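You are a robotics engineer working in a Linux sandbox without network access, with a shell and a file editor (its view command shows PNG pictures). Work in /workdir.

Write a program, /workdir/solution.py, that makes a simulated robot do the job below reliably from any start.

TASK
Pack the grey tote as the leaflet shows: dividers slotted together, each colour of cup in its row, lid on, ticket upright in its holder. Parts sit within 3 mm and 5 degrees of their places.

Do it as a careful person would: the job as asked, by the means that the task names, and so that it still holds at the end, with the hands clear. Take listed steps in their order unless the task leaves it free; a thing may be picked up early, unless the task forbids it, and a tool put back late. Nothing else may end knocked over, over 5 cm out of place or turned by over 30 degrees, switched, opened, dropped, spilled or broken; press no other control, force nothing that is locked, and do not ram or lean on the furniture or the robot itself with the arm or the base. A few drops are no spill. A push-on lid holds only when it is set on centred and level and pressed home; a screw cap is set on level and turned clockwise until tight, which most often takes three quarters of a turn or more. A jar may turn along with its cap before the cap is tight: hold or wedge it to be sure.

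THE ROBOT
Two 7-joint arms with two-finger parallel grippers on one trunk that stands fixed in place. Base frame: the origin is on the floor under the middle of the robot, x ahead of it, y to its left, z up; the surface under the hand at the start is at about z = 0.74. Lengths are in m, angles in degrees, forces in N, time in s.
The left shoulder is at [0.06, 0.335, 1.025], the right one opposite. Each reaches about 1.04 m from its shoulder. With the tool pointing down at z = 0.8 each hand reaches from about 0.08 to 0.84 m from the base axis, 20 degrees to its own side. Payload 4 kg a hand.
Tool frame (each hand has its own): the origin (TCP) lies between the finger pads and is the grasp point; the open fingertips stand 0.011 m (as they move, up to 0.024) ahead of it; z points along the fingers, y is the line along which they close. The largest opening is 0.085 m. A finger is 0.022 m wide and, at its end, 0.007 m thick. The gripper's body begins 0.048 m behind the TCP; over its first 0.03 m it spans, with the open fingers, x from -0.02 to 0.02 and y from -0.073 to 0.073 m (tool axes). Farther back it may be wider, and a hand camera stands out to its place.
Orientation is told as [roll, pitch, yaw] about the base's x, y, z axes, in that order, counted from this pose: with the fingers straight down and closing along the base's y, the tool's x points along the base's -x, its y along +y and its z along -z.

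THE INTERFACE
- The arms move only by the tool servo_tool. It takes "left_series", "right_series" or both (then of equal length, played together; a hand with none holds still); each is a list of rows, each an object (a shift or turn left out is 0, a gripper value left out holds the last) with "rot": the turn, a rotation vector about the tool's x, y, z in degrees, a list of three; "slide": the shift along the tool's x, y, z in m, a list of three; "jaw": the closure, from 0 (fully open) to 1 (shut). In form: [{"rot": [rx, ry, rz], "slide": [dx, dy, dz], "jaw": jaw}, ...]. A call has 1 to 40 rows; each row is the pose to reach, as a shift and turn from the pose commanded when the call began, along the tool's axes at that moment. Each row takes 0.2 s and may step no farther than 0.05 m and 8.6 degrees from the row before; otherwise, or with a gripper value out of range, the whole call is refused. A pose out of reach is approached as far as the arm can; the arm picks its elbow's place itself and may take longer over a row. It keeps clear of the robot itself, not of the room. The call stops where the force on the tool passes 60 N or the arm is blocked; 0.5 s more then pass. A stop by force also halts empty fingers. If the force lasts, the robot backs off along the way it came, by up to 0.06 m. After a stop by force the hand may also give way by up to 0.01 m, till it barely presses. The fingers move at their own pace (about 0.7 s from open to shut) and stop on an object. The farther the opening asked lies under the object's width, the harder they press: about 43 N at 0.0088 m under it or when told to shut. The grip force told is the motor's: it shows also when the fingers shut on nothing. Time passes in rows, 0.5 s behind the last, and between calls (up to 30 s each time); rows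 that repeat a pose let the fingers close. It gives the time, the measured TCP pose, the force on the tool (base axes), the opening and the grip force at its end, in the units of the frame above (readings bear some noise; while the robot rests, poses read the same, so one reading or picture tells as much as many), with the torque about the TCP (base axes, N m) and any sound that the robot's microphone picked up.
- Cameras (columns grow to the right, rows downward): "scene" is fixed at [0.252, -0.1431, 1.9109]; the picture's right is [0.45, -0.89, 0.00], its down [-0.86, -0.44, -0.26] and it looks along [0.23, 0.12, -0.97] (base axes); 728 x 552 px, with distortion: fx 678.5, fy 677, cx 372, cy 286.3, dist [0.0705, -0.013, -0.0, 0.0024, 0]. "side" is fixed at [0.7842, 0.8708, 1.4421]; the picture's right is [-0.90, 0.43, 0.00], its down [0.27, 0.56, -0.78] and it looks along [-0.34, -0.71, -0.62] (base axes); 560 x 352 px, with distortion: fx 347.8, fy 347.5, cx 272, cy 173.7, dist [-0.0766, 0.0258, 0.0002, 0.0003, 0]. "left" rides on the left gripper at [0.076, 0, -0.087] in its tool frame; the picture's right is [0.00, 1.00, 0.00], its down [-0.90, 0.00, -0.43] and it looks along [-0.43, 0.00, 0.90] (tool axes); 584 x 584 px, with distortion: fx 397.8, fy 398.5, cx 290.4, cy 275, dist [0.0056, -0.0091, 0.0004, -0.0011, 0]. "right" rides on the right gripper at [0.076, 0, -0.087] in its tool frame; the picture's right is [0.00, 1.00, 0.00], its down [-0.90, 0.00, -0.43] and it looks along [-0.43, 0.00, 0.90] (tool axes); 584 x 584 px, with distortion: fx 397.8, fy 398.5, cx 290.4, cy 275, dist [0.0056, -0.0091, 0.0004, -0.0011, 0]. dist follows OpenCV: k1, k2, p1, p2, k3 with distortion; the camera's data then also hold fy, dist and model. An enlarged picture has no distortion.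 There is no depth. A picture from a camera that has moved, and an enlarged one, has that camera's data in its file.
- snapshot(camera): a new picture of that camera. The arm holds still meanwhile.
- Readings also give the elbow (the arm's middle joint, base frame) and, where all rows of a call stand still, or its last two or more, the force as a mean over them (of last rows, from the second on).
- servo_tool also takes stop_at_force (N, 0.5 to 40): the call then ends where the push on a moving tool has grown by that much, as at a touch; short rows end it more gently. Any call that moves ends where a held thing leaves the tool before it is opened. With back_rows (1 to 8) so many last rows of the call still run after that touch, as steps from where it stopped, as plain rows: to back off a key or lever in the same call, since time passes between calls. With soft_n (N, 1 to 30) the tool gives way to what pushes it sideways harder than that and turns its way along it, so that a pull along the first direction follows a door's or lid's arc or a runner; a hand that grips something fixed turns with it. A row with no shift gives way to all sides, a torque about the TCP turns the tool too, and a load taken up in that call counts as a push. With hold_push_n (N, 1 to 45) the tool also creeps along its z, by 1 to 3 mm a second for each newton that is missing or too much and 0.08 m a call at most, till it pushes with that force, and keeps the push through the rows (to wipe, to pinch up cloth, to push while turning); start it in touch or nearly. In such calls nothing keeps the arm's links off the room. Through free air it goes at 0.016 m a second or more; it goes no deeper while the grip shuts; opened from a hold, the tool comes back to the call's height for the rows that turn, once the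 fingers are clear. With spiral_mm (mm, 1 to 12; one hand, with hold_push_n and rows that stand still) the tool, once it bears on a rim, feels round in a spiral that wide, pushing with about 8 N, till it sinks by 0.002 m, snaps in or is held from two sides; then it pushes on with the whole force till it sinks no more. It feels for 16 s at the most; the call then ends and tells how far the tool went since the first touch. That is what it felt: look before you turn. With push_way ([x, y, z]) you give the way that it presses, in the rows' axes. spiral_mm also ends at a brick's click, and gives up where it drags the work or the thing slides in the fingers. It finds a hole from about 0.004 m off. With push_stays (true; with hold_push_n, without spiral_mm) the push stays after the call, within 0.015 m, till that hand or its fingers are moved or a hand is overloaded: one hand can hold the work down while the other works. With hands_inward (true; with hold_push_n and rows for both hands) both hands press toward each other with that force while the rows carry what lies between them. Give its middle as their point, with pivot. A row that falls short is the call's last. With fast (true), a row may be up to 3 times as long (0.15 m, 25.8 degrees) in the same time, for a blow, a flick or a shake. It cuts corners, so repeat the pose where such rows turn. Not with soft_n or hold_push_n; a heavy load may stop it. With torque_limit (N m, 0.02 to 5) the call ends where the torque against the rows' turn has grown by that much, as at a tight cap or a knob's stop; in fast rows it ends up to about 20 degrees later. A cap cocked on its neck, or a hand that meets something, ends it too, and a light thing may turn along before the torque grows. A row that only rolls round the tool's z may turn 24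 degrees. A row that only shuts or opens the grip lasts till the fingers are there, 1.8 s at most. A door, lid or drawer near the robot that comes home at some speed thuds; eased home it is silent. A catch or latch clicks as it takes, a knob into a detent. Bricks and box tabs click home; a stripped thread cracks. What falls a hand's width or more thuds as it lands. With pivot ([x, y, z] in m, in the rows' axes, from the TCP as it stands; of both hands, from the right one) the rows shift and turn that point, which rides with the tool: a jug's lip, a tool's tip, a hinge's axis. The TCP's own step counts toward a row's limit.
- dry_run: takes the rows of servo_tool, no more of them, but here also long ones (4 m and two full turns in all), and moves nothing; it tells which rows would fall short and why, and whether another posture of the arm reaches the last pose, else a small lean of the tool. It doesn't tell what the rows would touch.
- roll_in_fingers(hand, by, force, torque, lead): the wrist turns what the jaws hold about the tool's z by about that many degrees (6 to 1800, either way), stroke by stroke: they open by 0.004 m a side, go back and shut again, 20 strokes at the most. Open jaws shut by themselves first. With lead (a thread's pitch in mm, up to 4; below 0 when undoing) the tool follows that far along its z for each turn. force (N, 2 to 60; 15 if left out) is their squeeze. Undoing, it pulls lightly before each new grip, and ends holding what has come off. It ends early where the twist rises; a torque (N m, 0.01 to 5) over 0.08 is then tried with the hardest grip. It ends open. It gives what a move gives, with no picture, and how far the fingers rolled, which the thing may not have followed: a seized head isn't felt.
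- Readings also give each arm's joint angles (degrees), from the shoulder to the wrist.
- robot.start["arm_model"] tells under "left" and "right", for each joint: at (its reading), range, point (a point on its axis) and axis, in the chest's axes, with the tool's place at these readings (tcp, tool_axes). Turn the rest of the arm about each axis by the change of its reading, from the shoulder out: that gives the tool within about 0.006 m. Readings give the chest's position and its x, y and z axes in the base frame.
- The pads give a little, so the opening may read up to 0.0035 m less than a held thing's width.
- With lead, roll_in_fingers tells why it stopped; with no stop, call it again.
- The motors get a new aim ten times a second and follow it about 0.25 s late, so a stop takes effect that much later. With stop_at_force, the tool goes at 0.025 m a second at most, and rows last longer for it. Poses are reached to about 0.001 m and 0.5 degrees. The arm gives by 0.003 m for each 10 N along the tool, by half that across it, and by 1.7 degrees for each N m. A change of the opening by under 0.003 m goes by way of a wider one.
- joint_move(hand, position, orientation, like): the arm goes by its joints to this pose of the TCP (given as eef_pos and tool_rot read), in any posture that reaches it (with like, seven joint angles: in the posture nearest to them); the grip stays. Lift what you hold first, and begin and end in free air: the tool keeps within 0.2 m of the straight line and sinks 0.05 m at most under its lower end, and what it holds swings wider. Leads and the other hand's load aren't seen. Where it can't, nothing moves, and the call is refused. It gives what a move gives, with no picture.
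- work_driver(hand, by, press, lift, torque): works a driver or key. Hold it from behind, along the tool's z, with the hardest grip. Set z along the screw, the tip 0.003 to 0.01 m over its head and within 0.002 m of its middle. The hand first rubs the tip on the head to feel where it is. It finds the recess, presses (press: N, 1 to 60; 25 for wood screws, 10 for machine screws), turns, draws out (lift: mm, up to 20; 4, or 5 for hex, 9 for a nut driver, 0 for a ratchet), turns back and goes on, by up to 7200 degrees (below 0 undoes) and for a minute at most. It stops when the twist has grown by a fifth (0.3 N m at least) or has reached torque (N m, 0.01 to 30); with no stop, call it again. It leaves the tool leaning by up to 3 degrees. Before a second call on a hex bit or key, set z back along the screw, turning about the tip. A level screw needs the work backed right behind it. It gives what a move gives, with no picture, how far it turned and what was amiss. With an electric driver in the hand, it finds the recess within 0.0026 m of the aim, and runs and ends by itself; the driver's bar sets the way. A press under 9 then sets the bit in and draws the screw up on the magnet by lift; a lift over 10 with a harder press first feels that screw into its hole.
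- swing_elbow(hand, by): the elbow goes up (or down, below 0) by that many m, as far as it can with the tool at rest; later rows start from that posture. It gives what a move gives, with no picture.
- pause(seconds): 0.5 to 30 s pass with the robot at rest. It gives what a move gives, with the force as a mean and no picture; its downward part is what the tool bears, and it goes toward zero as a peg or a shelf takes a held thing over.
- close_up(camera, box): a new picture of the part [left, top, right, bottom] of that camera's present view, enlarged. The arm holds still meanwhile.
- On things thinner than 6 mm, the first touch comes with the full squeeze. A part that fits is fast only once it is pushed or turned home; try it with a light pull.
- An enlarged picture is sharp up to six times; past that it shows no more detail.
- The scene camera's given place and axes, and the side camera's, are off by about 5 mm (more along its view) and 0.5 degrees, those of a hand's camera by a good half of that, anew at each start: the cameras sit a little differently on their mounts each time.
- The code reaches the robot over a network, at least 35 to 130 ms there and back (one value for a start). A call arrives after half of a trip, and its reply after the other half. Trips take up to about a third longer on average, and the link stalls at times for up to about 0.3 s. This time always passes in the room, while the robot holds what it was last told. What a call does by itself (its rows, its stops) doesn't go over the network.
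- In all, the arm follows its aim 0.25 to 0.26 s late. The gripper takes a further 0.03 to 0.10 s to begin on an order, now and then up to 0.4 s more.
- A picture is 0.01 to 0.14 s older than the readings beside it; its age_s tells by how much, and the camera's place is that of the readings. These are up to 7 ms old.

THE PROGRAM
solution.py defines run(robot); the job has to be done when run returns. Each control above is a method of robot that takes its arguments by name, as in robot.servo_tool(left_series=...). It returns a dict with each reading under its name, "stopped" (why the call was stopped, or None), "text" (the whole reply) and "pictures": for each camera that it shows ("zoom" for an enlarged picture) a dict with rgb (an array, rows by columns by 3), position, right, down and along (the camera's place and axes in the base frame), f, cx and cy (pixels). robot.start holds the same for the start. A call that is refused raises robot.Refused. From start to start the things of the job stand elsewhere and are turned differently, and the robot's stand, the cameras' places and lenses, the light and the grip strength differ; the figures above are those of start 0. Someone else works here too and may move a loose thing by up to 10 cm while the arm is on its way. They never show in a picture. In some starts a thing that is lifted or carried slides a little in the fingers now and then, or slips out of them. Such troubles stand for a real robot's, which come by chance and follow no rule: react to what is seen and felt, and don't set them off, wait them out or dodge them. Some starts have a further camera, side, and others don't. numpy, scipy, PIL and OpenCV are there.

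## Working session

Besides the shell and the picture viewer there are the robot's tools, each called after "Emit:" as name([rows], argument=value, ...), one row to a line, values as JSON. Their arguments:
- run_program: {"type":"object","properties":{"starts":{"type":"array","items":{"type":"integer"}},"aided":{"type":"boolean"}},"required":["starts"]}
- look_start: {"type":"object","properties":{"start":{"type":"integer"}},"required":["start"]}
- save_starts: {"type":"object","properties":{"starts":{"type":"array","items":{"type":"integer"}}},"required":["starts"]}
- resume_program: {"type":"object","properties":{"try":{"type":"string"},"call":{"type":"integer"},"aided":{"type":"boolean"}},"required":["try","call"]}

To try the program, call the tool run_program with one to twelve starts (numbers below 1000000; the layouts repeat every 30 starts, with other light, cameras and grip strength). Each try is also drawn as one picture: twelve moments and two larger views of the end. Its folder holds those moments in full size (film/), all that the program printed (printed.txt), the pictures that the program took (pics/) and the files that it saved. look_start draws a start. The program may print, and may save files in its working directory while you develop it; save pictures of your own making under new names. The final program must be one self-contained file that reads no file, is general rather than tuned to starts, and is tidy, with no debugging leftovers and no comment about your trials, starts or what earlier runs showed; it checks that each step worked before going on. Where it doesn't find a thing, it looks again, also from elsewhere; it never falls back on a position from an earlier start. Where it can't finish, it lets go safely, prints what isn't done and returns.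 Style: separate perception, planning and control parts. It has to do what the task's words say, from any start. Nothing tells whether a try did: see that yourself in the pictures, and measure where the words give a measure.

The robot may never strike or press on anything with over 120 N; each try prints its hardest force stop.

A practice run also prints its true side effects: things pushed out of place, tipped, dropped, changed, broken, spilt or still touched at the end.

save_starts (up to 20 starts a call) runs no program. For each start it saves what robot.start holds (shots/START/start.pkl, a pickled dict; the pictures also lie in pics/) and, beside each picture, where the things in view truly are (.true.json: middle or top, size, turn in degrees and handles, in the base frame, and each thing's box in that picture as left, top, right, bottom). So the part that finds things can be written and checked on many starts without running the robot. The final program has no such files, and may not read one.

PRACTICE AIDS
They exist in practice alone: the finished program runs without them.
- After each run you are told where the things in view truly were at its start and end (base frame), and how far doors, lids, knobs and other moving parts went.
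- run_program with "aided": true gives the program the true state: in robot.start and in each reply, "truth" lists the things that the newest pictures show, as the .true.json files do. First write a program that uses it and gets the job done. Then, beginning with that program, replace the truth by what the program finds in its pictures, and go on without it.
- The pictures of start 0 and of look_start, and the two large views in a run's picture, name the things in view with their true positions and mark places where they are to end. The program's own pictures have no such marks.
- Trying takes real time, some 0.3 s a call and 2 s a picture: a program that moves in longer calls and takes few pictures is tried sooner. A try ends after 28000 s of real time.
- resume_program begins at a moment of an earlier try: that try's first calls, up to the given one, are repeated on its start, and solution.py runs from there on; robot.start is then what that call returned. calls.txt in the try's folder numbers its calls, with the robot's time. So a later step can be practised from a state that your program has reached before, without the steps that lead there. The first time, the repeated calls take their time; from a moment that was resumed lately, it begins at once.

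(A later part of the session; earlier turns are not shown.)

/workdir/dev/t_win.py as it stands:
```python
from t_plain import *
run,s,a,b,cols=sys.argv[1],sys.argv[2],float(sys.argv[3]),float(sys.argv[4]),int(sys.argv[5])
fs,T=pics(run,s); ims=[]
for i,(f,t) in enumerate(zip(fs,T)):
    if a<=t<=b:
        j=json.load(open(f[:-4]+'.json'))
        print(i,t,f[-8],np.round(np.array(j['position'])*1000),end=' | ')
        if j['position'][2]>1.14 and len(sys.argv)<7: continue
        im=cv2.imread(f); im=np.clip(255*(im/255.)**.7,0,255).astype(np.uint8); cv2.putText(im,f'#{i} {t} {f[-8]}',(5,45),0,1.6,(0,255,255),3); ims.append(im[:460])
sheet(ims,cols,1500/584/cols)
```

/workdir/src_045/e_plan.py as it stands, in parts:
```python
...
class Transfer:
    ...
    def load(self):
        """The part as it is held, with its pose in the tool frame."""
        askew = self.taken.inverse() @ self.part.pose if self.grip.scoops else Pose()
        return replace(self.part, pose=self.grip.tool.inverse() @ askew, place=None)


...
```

Emit:
run_program(starts=[384,385,386,387,388,389,390,391,392,393,394,395])

```text
start 384: the program ran to its end; ended at 966 s after 589 calls; force stops 0; side effects: none; picture: runs/045_start384/film.png
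truly, at the start (base frame, m): grey tote middle [0.598, -0.036, 0.769], turned 4.0 degrees; long divider middle [0.48, 0.252, 0.766], turned -88.0 degrees; long divider middle [0.506, 0.253, 0.766], turned -88.0 degrees; short divider middle [0.399, 0.287, 0.766], turned -88.0 degrees; short divider middle [0.425, 0.287, 0.766], turned -88.0 degrees; short divider middle [0.453, 0.251, 0.766], turned -88.0 degrees; white tasting cup middle [0.642, -0.57, 0.763], turned -115.0 degrees; white tasting cup middle [0.68, -0.234, 0.763], turned -56.0 degrees; white tasting cup middle [0.399, -0.108, 0.763], turned 95.0 degrees; white tasting cup middle [0.86, -0.349, 0.763], turned -28.0 degrees; green tasting cup middle [0.511, -0.324, 0.771], turned 135.0 degrees; green tasting cup middle [0.526, -0.456, 0.771], turned 157.0 degrees; green tasting cup middle [0.588, -0.35, 0.771], turned -113.0 degrees; green tasting cup middle [0.737, -0.551, 0.763], turned 113.0 degrees; blue tasting cup middle [0.52, -0.549, 0.763], turned -130.0 degrees; blue tasting cup middle [0.401, -0.451, 0.771], turned -171.0 degrees
truly, at the end (base frame, m): grey tote middle [0.598, -0.035, 0.769], turned 4.0 degrees; long divider middle [0.596, -0.003, 0.762], turned 4.0 degrees; long divider middle [0.6, -0.061, 0.762], turned 4.0 degrees; short divider middle [0.599, -0.033, 0.762], turned -86.0 degrees; short divider middle [0.54, -0.036, 0.762], turned -86.0 degrees; short divider middle [0.656, -0.028, 0.762], turned -86.0 degrees; white tasting cup middle [0.574, -0.092, 0.767], turned -69.0 degrees; white tasting cup middle [0.515, -0.096, 0.767], turned -8.0 degrees; white tasting cup middle [0.631, -0.088, 0.767], turned -172.0 degrees; white tasting cup middle [0.689, -0.085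, 0.767], turned -73.0 degrees; green tasting cup middle [0.627, -0.03, 0.767], turned 160.0 degrees; green tasting cup middle [0.51, -0.037, 0.767], turned -110.0 degrees; green tasting cup middle [0.569, -0.035, 0.767], turned -110.0 degrees; green tasting cup middle [0.685, -0.027, 0.767], turned 139.0 degrees; blue tasting cup middle [0.508, 0.02, 0.767], turned -16.0 degrees; blue tasting cup middle [0.623, 0.028, 0.767], turned 171.0 degrees
The tote is packed.

start 385: the program ran to its end; ended at 1047 s after 654 calls; force stops 0; side effects: none; picture: runs/045_start385/film.png
truly, at the start (base frame, m): grey tote middle [0.644, -0.029, 0.769], turned 87.0 degrees; long divider middle [0.527, 0.318, 0.766], turned -92.0 degrees; long divider middle [0.553, 0.317, 0.766], turned -92.0 degrees; short divider middle [0.448, 0.358, 0.766], turned -92.0 degrees; short divider middle [0.475, 0.357, 0.766], turned -92.0 degrees; short divider middle [0.5, 0.319, 0.766], turned -92.0 degrees; white tasting cup middle [0.458, -0.344, 0.771], turned 44.0 degrees; white tasting cup middle [0.701, -0.538, 0.763], turned 66.0 degrees; white tasting cup middle [0.615, -0.23, 0.771], turned 149.0 degrees; white tasting cup middle [0.624, -0.513, 0.763], turned -85.0 degrees; green tasting cup middle [0.482, -0.17, 0.763], turned -158.0 degrees; green tasting cup middle [0.868, -0.367, 0.763], turned -174.0 degrees; green tasting cup middle [0.826, -0.457, 0.761], turned -79.0 degrees; green tasting cup middle [0.665, -0.433, 0.771], turned -89.0 degrees; blue tasting cup middle [0.677, -0.341, 0.771], turned -109.0 degrees; blue tasting cup middle [0.566, -0.354, 0.771], turned 69.0 degrees
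truly, at the end (base frame, m): grey tote middle [0.643, -0.031, 0.769], turned 88.0 degrees; long divider middle [0.611, -0.03, 0.762], turned -92.0 degrees; long divider middle [0.669, -0.033, 0.762], turned -92.0 degrees; short divider middle [0.64, -0.032, 0.762], turned 178.0 degrees; short divider middle [0.638, -0.09, 0.762], turned 178.0 degrees; short divider middle [0.642, 0.026, 0.762], turned -2.0 degrees; white tasting cup middle [0.701, 0.055, 0.767], turned 176.0 degrees; white tasting cup middle [0.696, -0.062, 0.767], turned 166.0 degrees; green tasting cup middle [0.639, -0.06, 0.767], turned -138.0 degrees; green tasting cup middle [0.64, -0.002, 0.767], turned -175.0 degrees; green tasting cup middle [0.644, 0.056, 0.767], turned 9.0 degrees; blue tasting cup middle [0.58, -0.057, 0.767], turned 129.0 degrees; blue tasting cup middle [0.583, 0.0, 0.767], turned 17.0 degrees; blue tasting cup middle [0.579, -0.116, 0.767], turned 37.0 degrees; tote lid middle [0.641, -0.032, 0.807], turned -92.0 degrees; yellow ticket middle [0.73, -0.036, 0.786], turned -92.0 degrees
a green cup: the green cup slipped in the fingers
the ticket: the ticket slipped in the fingers
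The tote is packed.

start 386: the program ran to its end; ended at 1020 s after 592 calls; force stops 0; side effects: none; picture: runs/045_start386/film.png
truly, at the start (base frame, m): grey tote middle [0.532, -0.041, 0.769], turned 7.0 degrees; long divider middle [0.477, 0.346, 0.766], turned -89.0 degrees; long divider middle [0.504, 0.346, 0.766], turned -89.0 degrees; short divider middle [0.397, 0.382, 0.766], turned -89.0 degrees; short divider middle [0.424, 0.382, 0.766], turned -89.0 degrees; short divider middle [0.451, 0.345, 0.766], turned -89.0 degrees; white tasting cup middle [0.594, -0.537, 0.763], turned 163.0 degrees; white tasting cup middle [0.48, -0.418, 0.771], turned -16.0 degrees; white tasting cup middle [0.371, -0.26, 0.763], turned -93.0 degrees; white tasting cup middle [0.737, -0.517, 0.763], turned -34.0 degrees; green tasting cup middle [0.475, -0.33, 0.771], turned -66.0 degrees; green tasting cup middle [0.816, -0.391, 0.763], turned 150.0 degrees; green tasting cup middle [0.499, -0.532, 0.763], turned -37.0 degrees; green tasting cup middle [0.566, -0.434, 0.771], turned 151.0 degrees; blue tasting cup middle [0.415, -0.536, 0.763], turned 170.0 degrees; blue tasting cup middle [0.372, -0.364, 0.763], turned 157.0 degrees
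truly, at the end (base frame, m): grey tote middle [0.538, -0.048, 0.769], turned 7.0 degrees; long divider middle [0.534, -0.016, 0.762], turned -173.0 degrees; long divider middle [0.541, -0.073, 0.762], turned -173.0 degrees; short divider middle [0.538, -0.044, 0.762], turned 97.0 degrees; short divider middle [0.48, -0.051, 0.762], turned 97.0 degrees; short divider middle [0.595, -0.038, 0.762], turned 97.0 degrees; white tasting cup middle [0.459, -0.112, 0.767], turned -123.0 degrees; white tasting cup middle [0.573, -0.099, 0.767], turned 126.0 degrees; white tasting cup middle [0.63, -0.091, 0.767], turned 79.0 degrees; green tasting cup middle [0.451, -0.055, 0.767], turned -13.0 degrees; green tasting cup middle [0.625, -0.035, 0.767], turned 96.0 degrees; green tasting cup middle [0.566, -0.041, 0.767], turned -6.0 degrees; green tasting cup middle [0.509, -0.048, 0.767], turned -157.0 degrees; blue tasting cup middle [0.501, 0.01, 0.767], turned -155.0 degrees; blue tasting cup middle [0.616, 0.024, 0.767], turned 93.0 degrees; blue tasting cup middle [0.559, 0.016, 0.767], turned -103.0 degrees
a green cup: the fingers missed the green cup
a green cup: the green cup is no longer where it was
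The tote is packed.

start 387: the program ran to its end; ended at 944 s after 605 calls; force stops 0; side effects: none; picture: runs/045_start387/film.png
truly, at the start (base frame, m): grey tote middle [0.542, 0.039, 0.769], turned -91.0 degrees; long divider middle [0.481, 0.354, 0.766], turned -91.0 degrees; long divider middle [0.508, 0.353, 0.766], turned -91.0 degrees; short divider middle [0.403, 0.393, 0.766], turned -91.0 degrees; short divider middle [0.429, 0.393, 0.766], turned -91.0 degrees; short divider middle [0.455, 0.354, 0.766], turned -91.0 degrees; white tasting cup middle [0.614, -0.459, 0.763], turned -20.0 degrees; white tasting cup middle [0.439, -0.424, 0.771], turned -92.0 degrees; white tasting cup middle [0.388, -0.038, 0.763], turned -44.0 degrees; white tasting cup middle [0.739, -0.444, 0.763], turned -69.0 degrees; green tasting cup middle [0.488, -0.241, 0.771], turned -93.0 degrees; green tasting cup middle [0.605, -0.24, 0.771], turned -96.0 degrees; green tasting cup middle [0.702, -0.199, 0.771], turned -3.0 degrees; green tasting cup middle [0.461, -0.133, 0.763], turned -130.0 degrees; blue tasting cup middle [0.37, -0.467, 0.763], turned -87.0 degrees; blue tasting cup middle [0.847, -0.252, 0.763], turned -56.0 degrees
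truly, at the end (base frame, m): grey tote middle [0.539, 0.044, 0.769], turned -90.0 degrees; long divider middle [0.572, 0.043, 0.762], turned 90.0 degrees; long divider middle [0.514, 0.044, 0.762], turned 90.0 degrees; short divider middle [0.543, 0.043, 0.762], turned 180.0 degrees; short divider middle [0.543, 0.101, 0.762], turned 180.0 degrees; short divider middle [0.542, -0.015, 0.762], turned 180.0 degrees; white tasting cup middle [0.484, 0.132, 0.767], turned -160.0 degrees; white tasting cup middle [0.483, 0.015, 0.767], turned -48.0 degrees; white tasting cup middle [0.485, 0.073, 0.767], turned -49.0 degrees; white tasting cup middle [0.483, -0.044, 0.767], turned -166.0 degrees; green tasting cup middle [0.542, -0.044, 0.767], turned 61.0 degrees; green tasting cup middle [0.543, 0.073, 0.767], turned 61.0 degrees; green tasting cup middle [0.542, 0.131, 0.767], turned 154.0 degrees; green tasting cup middle [0.543, 0.015, 0.767], turned -109.0 degrees; blue tasting cup middle [0.601, 0.014, 0.767], turned 45.0 degrees; blue tasting cup middle [0.6, -0.044, 0.767], turned -105.0 degrees
a white cup: the white cup is no longer where it was
The tote is packed.

start 388: the program ran to its end; ended at 1293 s after 819 calls; force stops 0; side effects: none; picture: runs/045_start388/film.png
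truly, at the start (base frame, m): grey tote middle [0.594, 0.033, 0.769], turned -89.0 degrees; long divider middle [0.466, 0.357, 0.766], turned -91.0 degrees; long divider middle [0.492, 0.357, 0.766], turned -91.0 degrees; short divider middle [0.387, 0.397, 0.766], turned -91.0 degrees; short divider middle [0.414, 0.396, 0.766], turned -91.0 degrees; short divider middle [0.439, 0.358, 0.766], turned -91.0 degrees; white tasting cup middle [0.662, -0.145, 0.763], turned -166.0 degrees; white tasting cup middle [0.649, -0.49, 0.763], turned -8.0 degrees; white tasting cup middle [0.493, -0.137, 0.763], turned -153.0 degrees; white tasting cup middle [0.579, -0.399, 0.771], turned -150.0 degrees; green tasting cup middle [0.77, -0.278, 0.763], turned 87.0 degrees; green tasting cup middle [0.558, -0.317, 0.771], turned -7.0 degrees; green tasting cup middle [0.53, -0.481, 0.763], turned 174.0 degrees; green tasting cup middle [0.446, -0.318, 0.771], turned -124.0 degrees; blue tasting cup middle [0.436, -0.42, 0.771], turned -22.0 degrees; blue tasting cup middle [0.422, 0.017, 0.763], turned -20.0 degrees
truly, at the end (base frame, m): grey tote middle [0.595, 0.036, 0.769], turned -89.0 degrees; long divider middle [0.57, 0.036, 0.762], turned -89.0 degrees; long divider middle [0.628, 0.036, 0.762], turned 91.0 degrees; short divider middle [0.599, 0.036, 0.762], turned -179.0 degrees; short divider middle [0.6, -0.021, 0.762], turned -179.0 degrees; short divider middle [0.598, 0.094, 0.762], turned -179.0 degrees; white tasting cup middle [0.539, 0.122, 0.767], turned -7.0 degrees; white tasting cup middle [0.541, 0.007, 0.767], turned -48.0 degrees; white tasting cup middle [0.541, -0.052, 0.767], turned -110.0 degrees; white tasting cup middle [0.541, 0.063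, 0.767], turned -81.0 degrees; green tasting cup middle [0.599, -0.05, 0.767], turned 48.0 degrees; green tasting cup middle [0.598, 0.065, 0.767], turned 152.0 degrees; green tasting cup middle [0.597, 0.125, 0.767], turned -2.0 degrees; green tasting cup middle [0.599, 0.008, 0.767], turned -153.0 degrees; blue tasting cup middle [0.657, 0.066, 0.767], turned 65.0 degrees; blue tasting cup middle [0.654, 0.123, 0.767], turned 4.0 degrees
a long divider: the long divider slipped in the fingers
a short divider: the short divider slipped in the fingers
a short divider: the short divider slipped in the fingers
a short divider: the short divider is no longer where it was
The tote is packed.

start 389: the program ran to its end; ended at 1131 s after 684 calls; force stops 0; side effects: none; picture: runs/045_start389/film.png
truly, at the start (base frame, m): grey tote middle [0.647, 0.129, 0.769], turned 2.0 degrees; long divider middle [0.53, 0.516, 0.766], turned -92.0 degrees; long divider middle [0.556, 0.515, 0.766], turned -92.0 degrees; short divider middle [0.452, 0.556, 0.766], turned -92.0 degrees; short divider middle [0.478, 0.555, 0.766], turned -92.0 degrees; short divider middle [0.503, 0.517, 0.766], turned -92.0 degrees; white tasting cup middle [0.552, -0.142, 0.771], turned -11.0 degrees; white tasting cup middle [0.51, -0.018, 0.763], turned -119.0 degrees; white tasting cup middle [0.454, -0.328, 0.771], turned 125.0 degrees; white tasting cup middle [0.729, -0.151, 0.771], turned 13.0 degrees; green tasting cup middle [0.595, -0.042, 0.763], turned -55.0 degrees; green tasting cup middle [0.921, -0.277, 0.763], turned -53.0 degrees; green tasting cup middle [0.824, -0.308, 0.763], turned 139.0 degrees; green tasting cup middle [0.419, -0.102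, 0.763], turned -117.0 degrees; blue tasting cup middle [0.418, -0.238, 0.763], turned -165.0 degrees; blue tasting cup middle [0.474, 0.118, 0.763], turned -178.0 degrees
truly, at the end (base frame, m): grey tote middle [0.645, 0.13, 0.769], turned 3.0 degrees; long divider middle [0.643, 0.162, 0.762], turned -177.0 degrees; long divider middle [0.646, 0.105, 0.762], turned -177.0 degrees; short divider middle [0.645, 0.133, 0.762], turned 93.0 degrees; short divider middle [0.587, 0.131, 0.762], turned 93.0 degrees; short divider middle [0.703, 0.137, 0.762], turned 93.0 degrees; white tasting cup middle [0.676, 0.076, 0.767], turned 12.0 degrees; white tasting cup middle [0.56, 0.072, 0.767], turned -165.0 degrees; white tasting cup middle [0.735, 0.079, 0.767], turned 34.0 degrees; white tasting cup middle [0.618, 0.075, 0.767], turned 18.0 degrees; green tasting cup middle [0.558, 0.129, 0.767], turned -5.0 degrees; green tasting cup middle [0.731, 0.139, 0.767], turned 111.0 degrees; green tasting cup middle [0.674, 0.135, 0.767], turned -157.0 degrees; green tasting cup middle [0.616, 0.133, 0.767], turned -91.0 degrees; blue tasting cup middle [0.727, 0.196, 0.767], turned 177.0 degrees; blue tasting cup middle [0.555, 0.188, 0.767], turned 94.0 degrees
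a green cup: the green cup is no longer where it was
The tote is packed.

start 390: the program ran to its end; ended at 915 s after 597 calls; force stops 0; side effects: none; picture: runs/045_start390/film.png
truly, at the start (base frame, m): grey tote middle [0.485, 0.059, 0.769], turned 96.0 degrees; long divider middle [0.467, 0.365, 0.766], turned -90.0 degrees; long divider middle [0.493, 0.365, 0.766], turned -90.0 degrees; short divider middle [0.388, 0.403, 0.766], turned -90.0 degrees; short divider middle [0.414, 0.403, 0.766], turned -90.0 degrees; short divider middle [0.44, 0.365, 0.766], turned -90.0 degrees; white tasting cup middle [0.552, -0.121, 0.763], turned -129.0 degrees; white tasting cup middle [0.507, -0.217, 0.771], turned 5.0 degrees; white tasting cup middle [0.575, -0.385, 0.771], turned 126.0 degrees; white tasting cup middle [0.856, -0.349, 0.763], turned 29.0 degrees; green tasting cup middle [0.369, -0.372, 0.763], turned -11.0 degrees; green tasting cup middle [0.404, -0.179, 0.771], turned -128.0 degrees; green tasting cup middle [0.697, -0.125, 0.763], turned -164.0 degrees; green tasting cup middle [0.499, -0.386, 0.771], turned 173.0 degrees; blue tasting cup middle [0.577, -0.218, 0.771], turned 44.0 degrees; blue tasting cup middle [0.66, -0.495, 0.763], turned -99.0 degrees
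truly, at the end (base frame, m): grey tote middle [0.487, 0.058, 0.769], turned 96.0 degrees; long divider middle [0.454, 0.055, 0.762], turned 96.0 degrees; long divider middle [0.513, 0.061, 0.762], turned 96.0 degrees; short divider middle [0.483, 0.058, 0.762], turned -174.0 degrees; short divider middle [0.49, 0.001, 0.762], turned -174.0 degrees; short divider middle [0.477, 0.116, 0.762], turned -174.0 degrees; white tasting cup middle [0.538, 0.092, 0.767], turned 123.0 degrees; white tasting cup middle [0.55, -0.023, 0.767], turned 79.0 degrees; white tasting cup middle [0.544, 0.036, 0.767], turned 152.0 degrees; green tasting cup middle [0.479, 0.086, 0.767], turned -100.0 degrees; green tasting cup middle [0.492, -0.029, 0.767], turned -158.0 degrees; green tasting cup middle [0.486, 0.03, 0.767], turned 156.0 degrees; blue tasting cup middle [0.422, 0.08, 0.767], turned 49.0 degrees; blue tasting cup middle [0.434, -0.036, 0.767], turned -3.0 degrees; blue tasting cup middle [0.416, 0.138, 0.767], turned 171.0 degrees; tote lid middle [0.484, 0.058, 0.807], turned -84.0 degrees
The tote is packed.

start 391: the program ran to its end; ended at 1261 s after 742 calls; force stops 0; side effects: none; picture: runs/045_start391/film.png
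truly, at the start (base frame, m): grey tote middle [0.587, -0.019, 0.769], turned 25.0 degrees; long divider middle [0.523, 0.353, 0.766], turned -89.0 degrees; long divider middle [0.549, 0.353, 0.766], turned -89.0 degrees; short divider middle [0.443, 0.389, 0.766], turned -89.0 degrees; short divider middle [0.469, 0.39, 0.766], turned -89.0 degrees; short divider middle [0.496, 0.352, 0.766], turned -89.0 degrees; white tasting cup middle [0.52, -0.528, 0.761], turned 15.0 degrees; white tasting cup middle [0.443, -0.539, 0.763], turned -74.0 degrees; white tasting cup middle [0.663, -0.24, 0.771], turned -73.0 degrees; white tasting cup middle [0.727, -0.528, 0.761], turned 12.0 degrees; green tasting cup middle [0.572, -0.238, 0.771], turned -16.0 degrees; green tasting cup middle [0.685, -0.416, 0.771], turned -32.0 degrees; green tasting cup middle [0.641, -0.497, 0.763], turned 144.0 degrees; green tasting cup middle [0.492, -0.176, 0.761], turned 1.0 degrees; blue tasting cup middle [0.556, -0.356, 0.771], turned -14.0 degrees; blue tasting cup middle [0.824, -0.336, 0.761], turned 104.0 degrees
truly, at the end (base frame, m): grey tote middle [0.583, -0.021, 0.769], turned 25.0 degrees; long divider middle [0.57, 0.008, 0.762], turned -155.0 degrees; long divider middle [0.594, -0.045, 0.762], turned -155.0 degrees; short divider middle [0.582, -0.019, 0.762], turned 115.0 degrees; short divider middle [0.53, -0.043, 0.762], turned 115.0 degrees; short divider middle [0.635, 0.006, 0.762], turned 115.0 degrees; white tasting cup middle [0.633, -0.058, 0.767], turned 75.0 degrees; white tasting cup middle [0.579, -0.085, 0.767], turned 37.0 degrees; white tasting cup middle [0.526, -0.107, 0.767], turned 19.0 degrees; white tasting cup middle [0.685, -0.035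, 0.767], turned 113.0 degrees; green tasting cup middle [0.554, -0.03, 0.767], turned 9.0 degrees; green tasting cup middle [0.607, -0.007, 0.767], turned 15.0 degrees; green tasting cup middle [0.502, -0.055, 0.767], turned -100.0 degrees; green tasting cup middle [0.661, 0.019, 0.767], turned 128.0 degrees; blue tasting cup middle [0.478, -0.003, 0.767], turned 100.0 degrees; blue tasting cup middle [0.637, 0.071, 0.767], turned -125.0 degrees
a white cup: the white cup is no longer where it was
a white cup: the white cup is no longer where it was
The tote is packed.

start 392: the program ran to its end; ended at 1008 s after 613 calls; force stops 0; side effects: none; picture: runs/045_start392/film.png
truly, at the start (base frame, m): grey tote middle [0.605, 0.057, 0.769], turned -102.0 degrees; long divider middle [0.52, 0.37, 0.766], turned -90.0 degrees; long divider middle [0.547, 0.37, 0.766], turned -90.0 degrees; short divider middle [0.441, 0.408, 0.766], turned -90.0 degrees; short divider middle [0.467, 0.408, 0.766], turned -90.0 degrees; short divider middle [0.494, 0.37, 0.766], turned -90.0 degrees; white tasting cup middle [0.705, -0.411, 0.771], turned -27.0 degrees; white tasting cup middle [0.534, -0.125, 0.761], turned 4.0 degrees; white tasting cup middle [0.446, 0.001, 0.763], turned -168.0 degrees; white tasting cup middle [0.541, -0.492, 0.763], turned -170.0 degrees; green tasting cup middle [0.636, -0.144, 0.763], turned 29.0 degrees; green tasting cup middle [0.625, -0.269, 0.771], turned 31.0 degrees; green tasting cup middle [0.559, -0.382, 0.771], turned 142.0 degrees; green tasting cup middle [0.459, -0.196, 0.771], turned -149.0 degrees; blue tasting cup middle [0.48, -0.421, 0.771], turned 2.0 degrees; blue tasting cup middle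 [0.707, -0.126, 0.763], turned 4.0 degrees
truly, at the end (base frame, m): grey tote middle [0.603, 0.056, 0.769], turned -102.0 degrees; long divider middle [0.635, 0.049, 0.762], turned 78.0 degrees; long divider middle [0.579, 0.061, 0.762], turned 78.0 degrees; short divider middle [0.607, 0.055, 0.762], turned 168.0 degrees; short divider middle [0.619, 0.112, 0.762], turned 168.0 degrees; short divider middle [0.595, -0.001, 0.762], turned 168.0 degrees; white tasting cup middle [0.543, 0.039, 0.767], turned 27.0 degrees; white tasting cup middle [0.533, -0.019, 0.767], turned 31.0 degrees; white tasting cup middle [0.567, 0.153, 0.767], turned 113.0 degrees; white tasting cup middle [0.554, 0.097, 0.767], turned 36.0 degrees; green tasting cup middle [0.624, 0.141, 0.767], turned 85.0 degrees; green tasting cup middle [0.601, 0.026, 0.767], turned 85.0 degrees; green tasting cup middle [0.612, 0.083, 0.767], turned -72.0 degrees; green tasting cup middle [0.589, -0.03, 0.767], turned -21.0 degrees; blue tasting cup middle [0.659, 0.014, 0.767], turned -146.0 degrees; blue tasting cup middle [0.682, 0.13, 0.767], turned 92.0 degrees
The tote is packed.

start 393: the program ran to its end; ended at 1021 s after 676 calls; force stops 0; side effects: none; picture: runs/045_start393/film.png
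truly, at the start (base frame, m): grey tote middle [0.566, -0.042, 0.769], turned -17.0 degrees; long divider middle [0.602, 0.313, 0.766], turned -94.0 degrees; long divider middle [0.629, 0.312, 0.766], turned -94.0 degrees; short divider middle [0.525, 0.356, 0.766], turned -94.0 degrees; short divider middle [0.552, 0.354, 0.766], turned -94.0 degrees; short divider middle [0.576, 0.315, 0.766], turned -94.0 degrees; white tasting cup middle [0.421, -0.266, 0.763], turned -87.0 degrees; white tasting cup middle [0.495, -0.42, 0.771], turned 161.0 degrees; white tasting cup middle [0.514, -0.588, 0.761], turned 11.0 degrees; white tasting cup middle [0.619, -0.573, 0.763], turned -66.0 degrees; green tasting cup middle [0.654, -0.341, 0.771], turned 152.0 degrees; green tasting cup middle [0.732, -0.593, 0.763], turned -173.0 degrees; green tasting cup middle [0.754, -0.482, 0.771], turned 60.0 degrees; green tasting cup middle [0.886, -0.372, 0.763], turned 68.0 degrees; blue tasting cup middle [0.636, -0.442, 0.771], turned 64.0 degrees; blue tasting cup middle [0.511, -0.243, 0.763], turned 103.0 degrees
truly, at the end (base frame, m): grey tote middle [0.566, -0.039, 0.769], turned -17.0 degrees; long divider middle [0.576, -0.008, 0.762], turned 163.0 degrees; long divider middle [0.558, -0.064, 0.762], turned 163.0 degrees; short divider middle [0.567, -0.036, 0.762], turned 73.0 degrees; short divider middle [0.512, -0.018, 0.762], turned 73.0 degrees; short divider middle [0.623, -0.053, 0.762], turned 73.0 degrees; white tasting cup middle [0.578, -0.099, 0.767], turned -14.0 degrees; white tasting cup middle [0.521, -0.083, 0.767], turned -61.0 degrees; white tasting cup middle [0.633, -0.117, 0.767], turned 73.0 degrees; white tasting cup middle [0.467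, -0.065, 0.767], turned 28.0 degrees; green tasting cup middle [0.484, -0.009, 0.767], turned -158.0 degrees; green tasting cup middle [0.539, -0.027, 0.767], turned -51.0 degrees; green tasting cup middle [0.596, -0.044, 0.767], turned 178.0 degrees; green tasting cup middle [0.652, -0.062, 0.767], turned 26.0 degrees; blue tasting cup middle [0.611, 0.012, 0.767], turned -178.0 degrees; blue tasting cup middle [0.501, 0.046, 0.767], turned 130.0 degrees
The tote is packed.

start 394: the program ran to its end; ended at 1061 s after 678 calls; force stops 0; side effects: none; picture: runs/045_start394/film.png
truly, at the start (base frame, m): grey tote middle [0.689, -0.013, 0.769], turned -95.0 degrees; long divider middle [0.58, 0.321, 0.766], turned -93.0 degrees; long divider middle [0.607, 0.32, 0.766], turned -93.0 degrees; short divider middle [0.503, 0.363, 0.766], turned -93.0 degrees; short divider middle [0.529, 0.361, 0.766], turned -93.0 degrees; short divider middle [0.554, 0.322, 0.766], turned -93.0 degrees; white tasting cup middle [0.454, -0.368, 0.761], turned -94.0 degrees; white tasting cup middle [0.929, -0.301, 0.763], turned -69.0 degrees; white tasting cup middle [0.615, -0.244, 0.771], turned 57.0 degrees; white tasting cup middle [0.907, -0.52, 0.763], turned -120.0 degrees; green tasting cup middle [0.51, -0.019, 0.763], turned 91.0 degrees; green tasting cup middle [0.669, -0.347, 0.771], turned 149.0 degrees; green tasting cup middle [0.756, -0.436, 0.771], turned -19.0 degrees; green tasting cup middle [0.771, -0.195, 0.763], turned -35.0 degrees; blue tasting cup middle [0.474, -0.463, 0.763], turned 50.0 degrees; blue tasting cup middle [0.528, -0.152, 0.763], turned -95.0 degrees
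truly, at the end (base frame, m): grey tote middle [0.687, -0.011, 0.769], turned -95.0 degrees; long divider middle [0.72, -0.014, 0.762], turned 85.0 degrees; long divider middle [0.662, -0.009, 0.762], turned 85.0 degrees; short divider middle [0.691, -0.011, 0.762], turned 175.0 degrees; short divider middle [0.696, 0.046, 0.762], turned 175.0 degrees; short divider middle [0.686, -0.069, 0.762], turned 175.0 degrees; white tasting cup middle [0.626, -0.094, 0.767], turned -50.0 degrees; white tasting cup middle [0.629, -0.035, 0.767], turned 127.0 degrees; white tasting cup middle [0.64, 0.081, 0.767], turned -174.0 degrees; white tasting cup middle [0.634, 0.025, 0.767], turned 100.0 degrees; green tasting cup middle [0.698, 0.075, 0.767], turned -115.0 degrees; green tasting cup middle [0.689, -0.039, 0.767], turned -58.0 degrees; green tasting cup middle [0.693, 0.018, 0.767], turned 68.0 degrees; green tasting cup middle [0.683, -0.098, 0.767], turned -84.0 degrees; blue tasting cup middle [0.742, -0.102, 0.767], turned 141.0 degrees; blue tasting cup middle [0.757, 0.07, 0.767], turned -35.0 degrees
The tote is packed.

start 395: the program ran to its end; ended at 1038 s after 659 calls; force stops 0; side effects: none; picture: runs/045_start395/film.png
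truly, at the start (base frame, m): grey tote middle [0.6, 0.063, 0.769], turned -168.0 degrees; long divider middle [0.584, 0.352, 0.766], turned -90.0 degrees; long divider middle [0.611, 0.352, 0.766], turned -90.0 degrees; short divider middle [0.505, 0.39, 0.766], turned -90.0 degrees; short divider middle [0.531, 0.39, 0.766], turned -90.0 degrees; short divider middle [0.558, 0.352, 0.766], turned -90.0 degrees; white tasting cup middle [0.52, -0.481, 0.763], turned -111.0 degrees; white tasting cup middle [0.656, -0.487, 0.763], turned 173.0 degrees; white tasting cup middle [0.509, -0.215, 0.771], turned 91.0 degrees; white tasting cup middle [0.793, -0.476, 0.763], turned -53.0 degrees; green tasting cup middle [0.455, -0.301, 0.761], turned -92.0 degrees; green tasting cup middle [0.789, -0.327, 0.771], turned -71.0 degrees; green tasting cup middle [0.563, -0.379, 0.771], turned -169.0 degrees; green tasting cup middle [0.785, -0.134, 0.763], turned -23.0 degrees; blue tasting cup middle [0.55, -0.114, 0.763], turned 145.0 degrees; blue tasting cup middle [0.788, 0.039, 0.763], turned 74.0 degrees
truly, at the end (base frame, m): grey tote middle [0.601, 0.065, 0.769], turned -167.0 degrees; long divider middle [0.608, 0.033, 0.762], turned -167.0 degrees; long divider middle [0.595, 0.09, 0.762], turned -168.0 degrees; short divider middle [0.602, 0.061, 0.762], turned 103.0 degrees; short divider middle [0.658, 0.074, 0.762], turned 103.0 degrees; short divider middle [0.545, 0.049, 0.762], turned 103.0 degrees; white tasting cup middle [0.617, 0.126, 0.767], turned 56.0 degrees; white tasting cup middle [0.503, 0.099, 0.767], turned 172.0 degrees; green tasting cup middle [0.515, 0.043, 0.767], turned -91.0 degrees; green tasting cup middle [0.687, 0.081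, 0.767], turned -17.0 degrees; green tasting cup middle [0.629, 0.068, 0.767], turned -66.0 degrees; green tasting cup middle [0.572, 0.056, 0.767], turned 11.0 degrees; blue tasting cup middle [0.7, 0.025, 0.767], turned 137.0 degrees; blue tasting cup middle [0.529, -0.016, 0.767], turned -34.0 degrees; blue tasting cup middle [0.642, 0.011, 0.767], turned -61.0 degrees; tote lid middle [0.602, 0.062, 0.807], turned -167.0 degrees
the check of the cups: the blue cup is no longer where it was
The tote is packed.
```

```bash
cd /workdir; cat > dev/truth045.txt <<'E'
384 T598,-35,4 L596,-3 L600,-61 S599,-33 S540,-36 S656,-28 w574,-92 w515,-96 w631,-88 w689,-85 g627,-30 g510,-37 g569,-35 g685,-27 b508,20 b623,28
385 T643,-31,88 L611,-30 L669,-33 S640,-32 S638,-90 S642,26 w701,55 w696,-62 g639,-60 g640,-2 g644,56 b580,-57 b583,0 b579,-116 D641,-32 K730,-36
386 T538,-48,7 L534,-16 L541,-73 S538,-44 S480,-51 S595,-38 w459,-112 w573,-99 w630,-91 g451,-55 g625,-35 g566,-41 g509,-48 b501,10 b616,24 b559,16
387 T539,44,-90 L572,43 L514,44 S543,43 S543,101 S542,-15 w484,132 w483,15 w485,73 w483,-44 g542,-44 g543,73 g542,131 g543,15 b601,14 b600,-44
388 T595,36,-89 L570,36 L628,36 S599,36 S600,-21 S598,94 w539,122 w541,7 w541,-52 w541,63 g599,-50 g598,65 g597,125 g599,8 b657,66 b654,123
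389 T645,130,3 L643,162 L646,105 S645,133 S587,131 S703,137 w676,76 w560,72 w735,79 w618,75 g558,129 g731,139 g674,135 g616,133 b727,196 b555,188
390 T487,58,96 L454,55 L513,61 S483,58 S490,1 S477,116 w538,92 w550,-23 w544,36 g479,86 g492,-29 g486,30 b422,80 b434,-36 b416,138 D484,58
391 T583,-21,25 L570,8 L594,-45 S582,-19 S530,-43 S635,6 w633,-58 w579,-85 w526,-107 w685,-35 g554,-30 g607,-7 g502,-55 g661,19 b478,-3 b637,71
392 T603,56,-102 L635,49 L579,61 S607,55 S619,112 S595,-1 w543,39 w533,-19 w567,153 w554,97 g624,141 g601,26 g612,83 g589,-30 b659,14 b682,130
393 T566,-39,-17 L576,-8 L558,-64 S567,-36 S512,-18 S623,-53 w578,-99 w521,-83 w633,-117 w467,-65 g484,-9 g539,-27 g596,-44 g652,-62 b611,12 b501,46
394 T687,-11,-95 L720,-14 L662,-9 S691,-11 S696,46 S686,-69 w626,-94 w629,-35 w640,81 w634,25 g698,75 g689,-39 g693,18 g683,-98 b742,-102 b757,70
395 T601,65,-167 L608,33 L595,90 S602,61 S658,74 S545,49 w617,126 w503,99 g515,43 g687,81 g629,68 g572,56 b700,25 b529,-16 b642,11 D602,62
E
python3 dev/endcheck.py dev/truth045.txt; cd dev; python3 endsheet.py 045; cp ../v/a.png ../v/b.png; python3 t_tk.py 045 384 385 386 387 388 389 390 391 392 393 394 395 | cut -c1-60; python3 t_win.py 045 395 840 965 6 all; sed -n 530,541p ../src/c_find.py
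```

```text
384 div max 1.2 cups [1.8 1.2 1.1 1. ] []
385 div max 0.7 cups [1.6 1.6 1.1 1. ] [('D', np.float64(1.2)), ('K', np.float64(1.4))]
386 div max 0.7 cups [1.6 1.3 1.2 1.1] []
387 div max 0.5 cups [1.8 1.6 1.5 1.4] []
388 div max 0.7 cups [2.1 1.9 1.5 1.4] []
389 div max 0.6 cups [1.7 1.4 1.4 1.3] []
390 div max 0.7 cups [1.9 1.6 1.3 1.2] [('D', np.float64(0.5))]
391 div max 0.7 cups [2.2 1.8 1.6 1.6] []
392 div max 0.5 cups [2.6 1.7 1.6 1.5] []
393 div max 0.7 cups [1.9 1.7 1.3 1.2] []
394 div max 0.5 cups [2.9 1.7 1.3 1.3] []
395 div max 0.6 cups [1.8 1.7 1.7 1.6] [('D', np.float64(0.8))]
cups mean 1.06 max 2.93
384 raw [ 0.6   0.11  0.44 -0.29  0.11  0.04] sup 0.86 tote 
385 raw [-0.08  0.2  -0.95 -0.84  0.07  0.29] sup 0.89 tote 
386 raw [-1.63  0.16 -0.48  0.38 -0.17  0.13] sup 0.82 tote 
387 raw [-0.46 -0.11  0.59 -0.22 -0.02  0.37] sup 0.90 tote 
388 raw [-0.74 -0.   -0.09  0.33 -0.04  0.19] sup 0.87 tote 
389 raw [ 0.01 -0.14 -1.11  0.64 -0.19 -0.14] sup 0.87 tote 
390 raw [ 0.03  0.05 -0.92  0.29 -0.02 -0.18] sup 0.85 tote 
391 raw [-0.22 -0.05 -0.11  1.36  0.01  0.27] sup 0.88 tote 
392 raw [ 0.31 -0.05 -0.17  0.22  0.23 -0.19] sup 0.96 tote 
393 raw [ 0.62 -0.04 -0.92 -0.22  0.09 -0.07] sup 0.91 tote 
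394 raw [ 0.98 -0.1  -0.72  1.48  0.07  0.06] sup 0.87 tote 
395 raw [-0.37  0.25 -0.31 -0.04  0.05 -0.06] sup 0.94 tote 
86 845.3 l [741.   0. 959.] | 87 847.5 l [ 640.   70. 1067.] | 88 848.9 l [ 561.   53. 1068.] | 89 850.8 l [701.  24. 985.] | 90 854.5 l [762.  38. 951.] | 91 868.0 l [752.  -9. 964.] | 92 879.6 l [751.  -9. 953.] | 93 881.4 l [674. 141. 986.] | 94 884.3 l [734. 154. 951.] | 95 900.0 l [708. 190. 965.] | 96 907.3 l [707. 190. 953.] | 97 912.7 l [ 777.  493. 1020.] | 98 914.7 l [ 800.  331. 1050.] | 99 917.3 l [853. 370. 954.] | 100 946.5 l [ 575.  192. 1061.] | 101 952.6 l [ 610.   32. 1091.] | 102 956.3 l [400. 183. 966.] | 103 963.0 l [587. 243. 984.] | 
def remeasure(part, views):
    """The part's pose from close views, the last of which must bear it out; None if it is not there."""
    if part.stray:
        return remeasure_stray(part, views)
    pose = {"cup": remeasure_cup, "lid": remeasure_lid, "ticket": remeasure_ticket}.get(
        part.kind, remeasure_divider)(part, views)
    model = MODELS.get(part.kind, cup_rim_edges if part.upright else cup_edges)
    last = pose and fit_edges(views[-1:], model, pose, slack(1.5, 1.5, 1.5, 1, 1, 1.5), 6)
    return pose if last and (last.shown < 15 or last.support > 0.35) else None
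```

View /workdir/v/b.png

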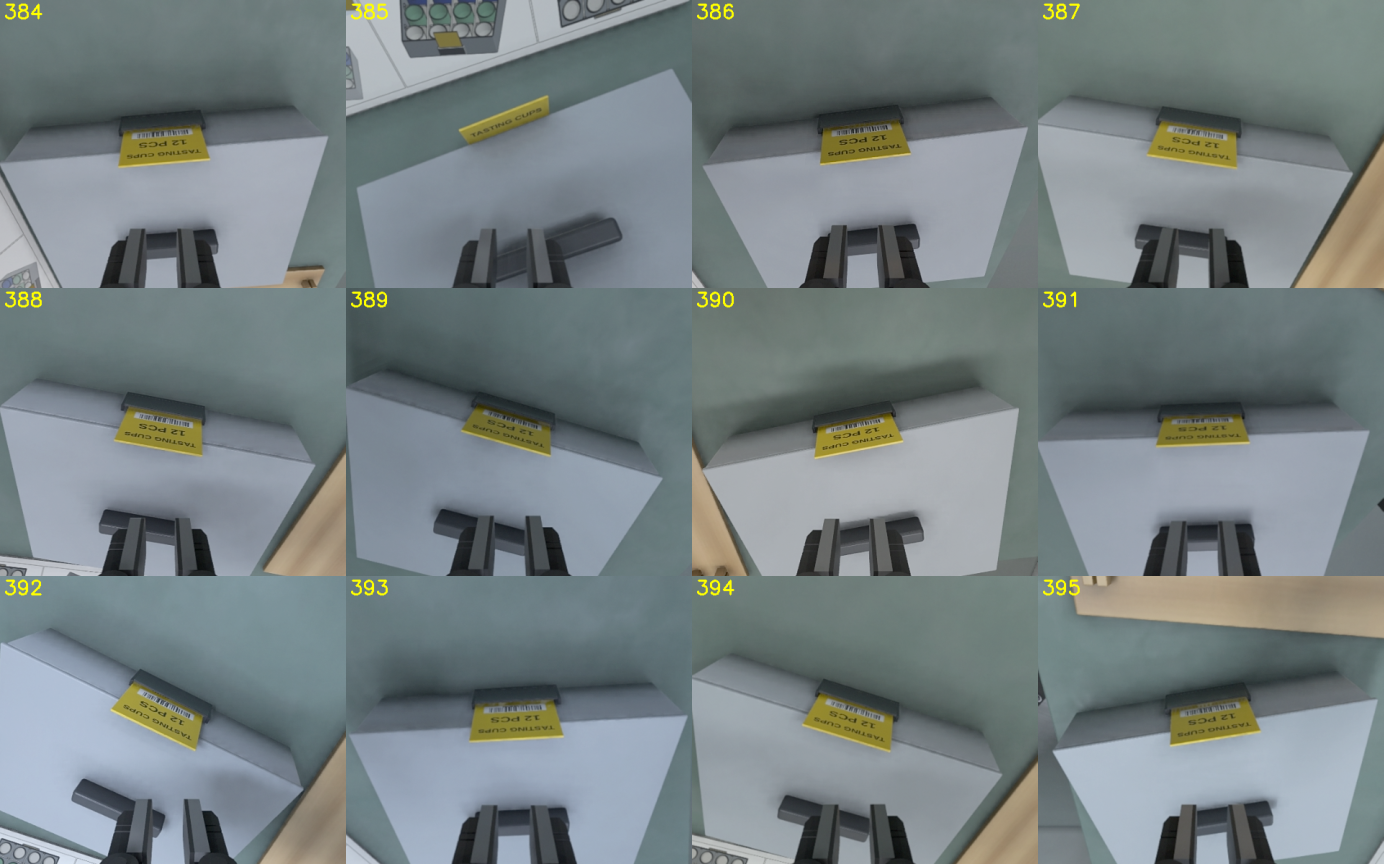

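View /workdir/v/a.png

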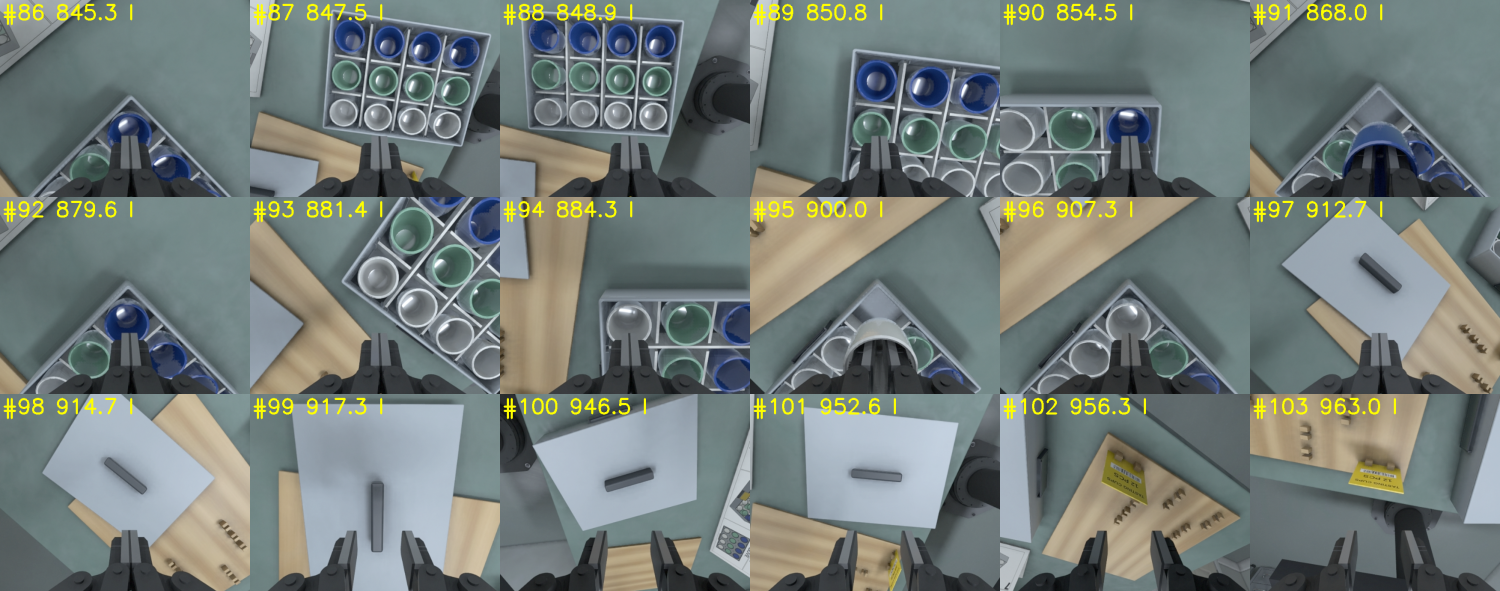

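```bash
cd /workdir/dev; grep -n "def remeasure_cup" -A14 ../src/c_find.py; (python3 t_plain.py 045 384 385 386 387 388 389 & python3 t_plain.py 045 390 391 392 393 394 395; wait); python3 t_acc.py 045; python3 - <<'E'
import numpy as np
np.set_printoptions(precision=2,suppress=True,linewidth=160)
for s,i in ((394,9),(395,0)):
    r=np.load(f'/tmp/cups_045_{s}.npy'); print(r[r[:,0]==i])
E
```

```text
483:def remeasure_cup(cup, views):
484-    if cup.upright:
485-        levels = (TABLE + TOTE_FLOOR,) if cup.place else (TABLE, TABLE + BOARD)
486-        colour, pose, score = standing_cup(views, cup.pose.p, 0.012, levels)
487-        pose = Pose.flat(*pose.p, cup.pose.yaw)
488-    else:
489-        turned = [Pose(cup.middle, turn(Z * angle * DEG)) @ Pose(-cup.middle) @ cup.pose for angle in (0, -12, 12)]
490-        colour, pose, score = fallen_cup(views, turned, 0.012, (4, 12))
491-    return pose if colour == cup.colour and score > (SURE if cup.upright else SURE / 2) else None
492-
493-
494-def remeasure_divider(divider, views):
495-    """The first view has to show the divider whole, since only its ends tell where its middle is."""
496-    guess, model = divider.pose, MODELS[divider.kind]
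497-    if not divider.place:
384 true [1.55 1.19 1.01] survey [1.17 1.03 0.83] mean diff [-0.07 -0.02]
385 true [1.57 1.56 1.13] survey [1.77 1.1  1.04] mean diff [0.04 0.16]
386 true [1.58 1.04 0.95] survey [1.52 1.2  0.88] mean diff [-0.2  -0.17]
387 true [1.83 1.64 1.53] survey [1.82 1.79 1.36] mean diff [-0.28 -0.16]
388 true [2.05 1.96 1.46] survey [1.49 1.44 1.2 ] mean diff [ 0.15 -0.81]
389 true [1.9  1.31 1.31] survey [1.75 1.36 1.28] mean diff [-0.52  0.29]
390 true [1.75 1.55 1.22] survey [1.52 1.49 1.04] mean diff [-0.2   0.21]
391 true [2.09 1.75 1.6 ] survey [1.96 1.21 1.16] mean diff [-0.25  0.52]
392 true [2.55 1.61 1.55] survey [2.08 1.87 1.81] mean diff [-0.17 -0.37]
393 true [1.75 1.51 1.36] survey [1.58 1.54 1.26] mean diff [-0.21  0.29]
394 true [3.13 1.8  1.44] survey [2.43 1.97 1.75] mean diff [-0.42 -0.52]
395 true [1.87 1.78 1.67] survey [2.   1.96 1.85] mean diff [ 0.49 -0.63]
row 0 true mean [-0.28  0.26] sd [0.79 0.72] true-survey [-0.12 -0.09] [0.42 0.55] survey-first [0.34 0.23]
row 1 true mean [-0.11 -0.09] sd [0.8 0.7] true-survey [-0.18 -0.14] [0.38 0.47] survey-first [0.35 0.29]
row 2 true mean [-0.13 -0.38] sd [0.84 0.87] true-survey [-0.12 -0.08] [0.35 0.48] survey-first [0.35 0.51]
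col 0 true mean [-0.47 -0.14] true-survey [-0.09 -0.12]
col 1 true mean [-0.11 -0.21] true-survey [-0.04 -0.07]
col 2 true mean [-0.23  0.  ] true-survey [-0.23 -0.08]
col 3 true mean [ 0.19 -0.1 ] true-survey [-0.23 -0.14]
[[387.     8.    -1.11  -1.45  -0.89  -1.55  -1.12  -1.55   0.  ]
 [388.     4.    -1.8   -0.76  -1.2    0.07  -1.68  -0.07   0.  ]
 [388.     0.     0.99  -1.79   0.73  -0.82   0.1   -0.44   0.  ]
 [389.     3.    -1.88   0.25  -1.74  -0.2   -1.04   0.55   0.  ]
 [391.     9.    -1.62  -1.31  -1.14  -1.59  -0.96  -1.68   0.  ]
 [392.     9.    -0.96  -2.36  -0.67  -1.74  -1.25  -2.09   0.  ]
 [394.    10.    -0.31  -1.78   0.26  -0.99  -0.39  -0.61   0.  ]
 [394.     9.    -2.51  -1.87  -2.12  -1.18  -1.44  -0.88   0.  ]
 [395.     3.     0.74   1.72   0.42   1.8    1.02   1.94   0.  ]]
[[  9.    73.   774.9   -1.44  -0.88  47.     0.93]
 [  9.    76.   835.7   -3.02  -1.12  78.     0.94]
 [  9.    77.   845.4   -3.07  -1.    73.     0.93]
 [  9.    85.   952.5   -2.07  -1.18 171.     1.06]
 [  9.    86.   954.1   -2.17  -1.19 185.     1.06]
 [  9.    87.   956.1   -1.66  -1.03  82.     0.98]]
[[  0.    47.   428.    -2.06   0.49  57.     0.97]
 [  0.    48.   439.6   -2.07   0.54  47.     0.95]
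 [  0.    50.   461.6   -2.15   0.44  31.     0.97]
 [  0.    51.   469.3   -2.87   0.44  23.     0.95]
 [  0.    56.   538.9   -2.25   0.45  54.     0.97]
 [  0.    57.   549.5   -2.23   0.45  51.     0.96]
 [  0.    59.   569.8   -1.96   0.47 129.     0.95]
 [  0.    60.   577.8   -1.95   0.53 126.     0.94]
 [  0.    62.   595.6   -1.85   0.47  97.     0.97]
 [  0.    83.   829.1   -1.96   0.2  194.     1.07]
 [  0.    84.   830.5   -2.01   0.07 194.     1.07]
 [  0.    85.   833.4   -2.09   0.2   80.     0.99]
 [  0.    87.   847.5   -1.96   0.27 194.     1.07]
 [  0.    88.   848.9   -1.92   0.32 194.     1.07]
 [  0.    89.   850.8   -2.     0.26  72.     0.98]]
```

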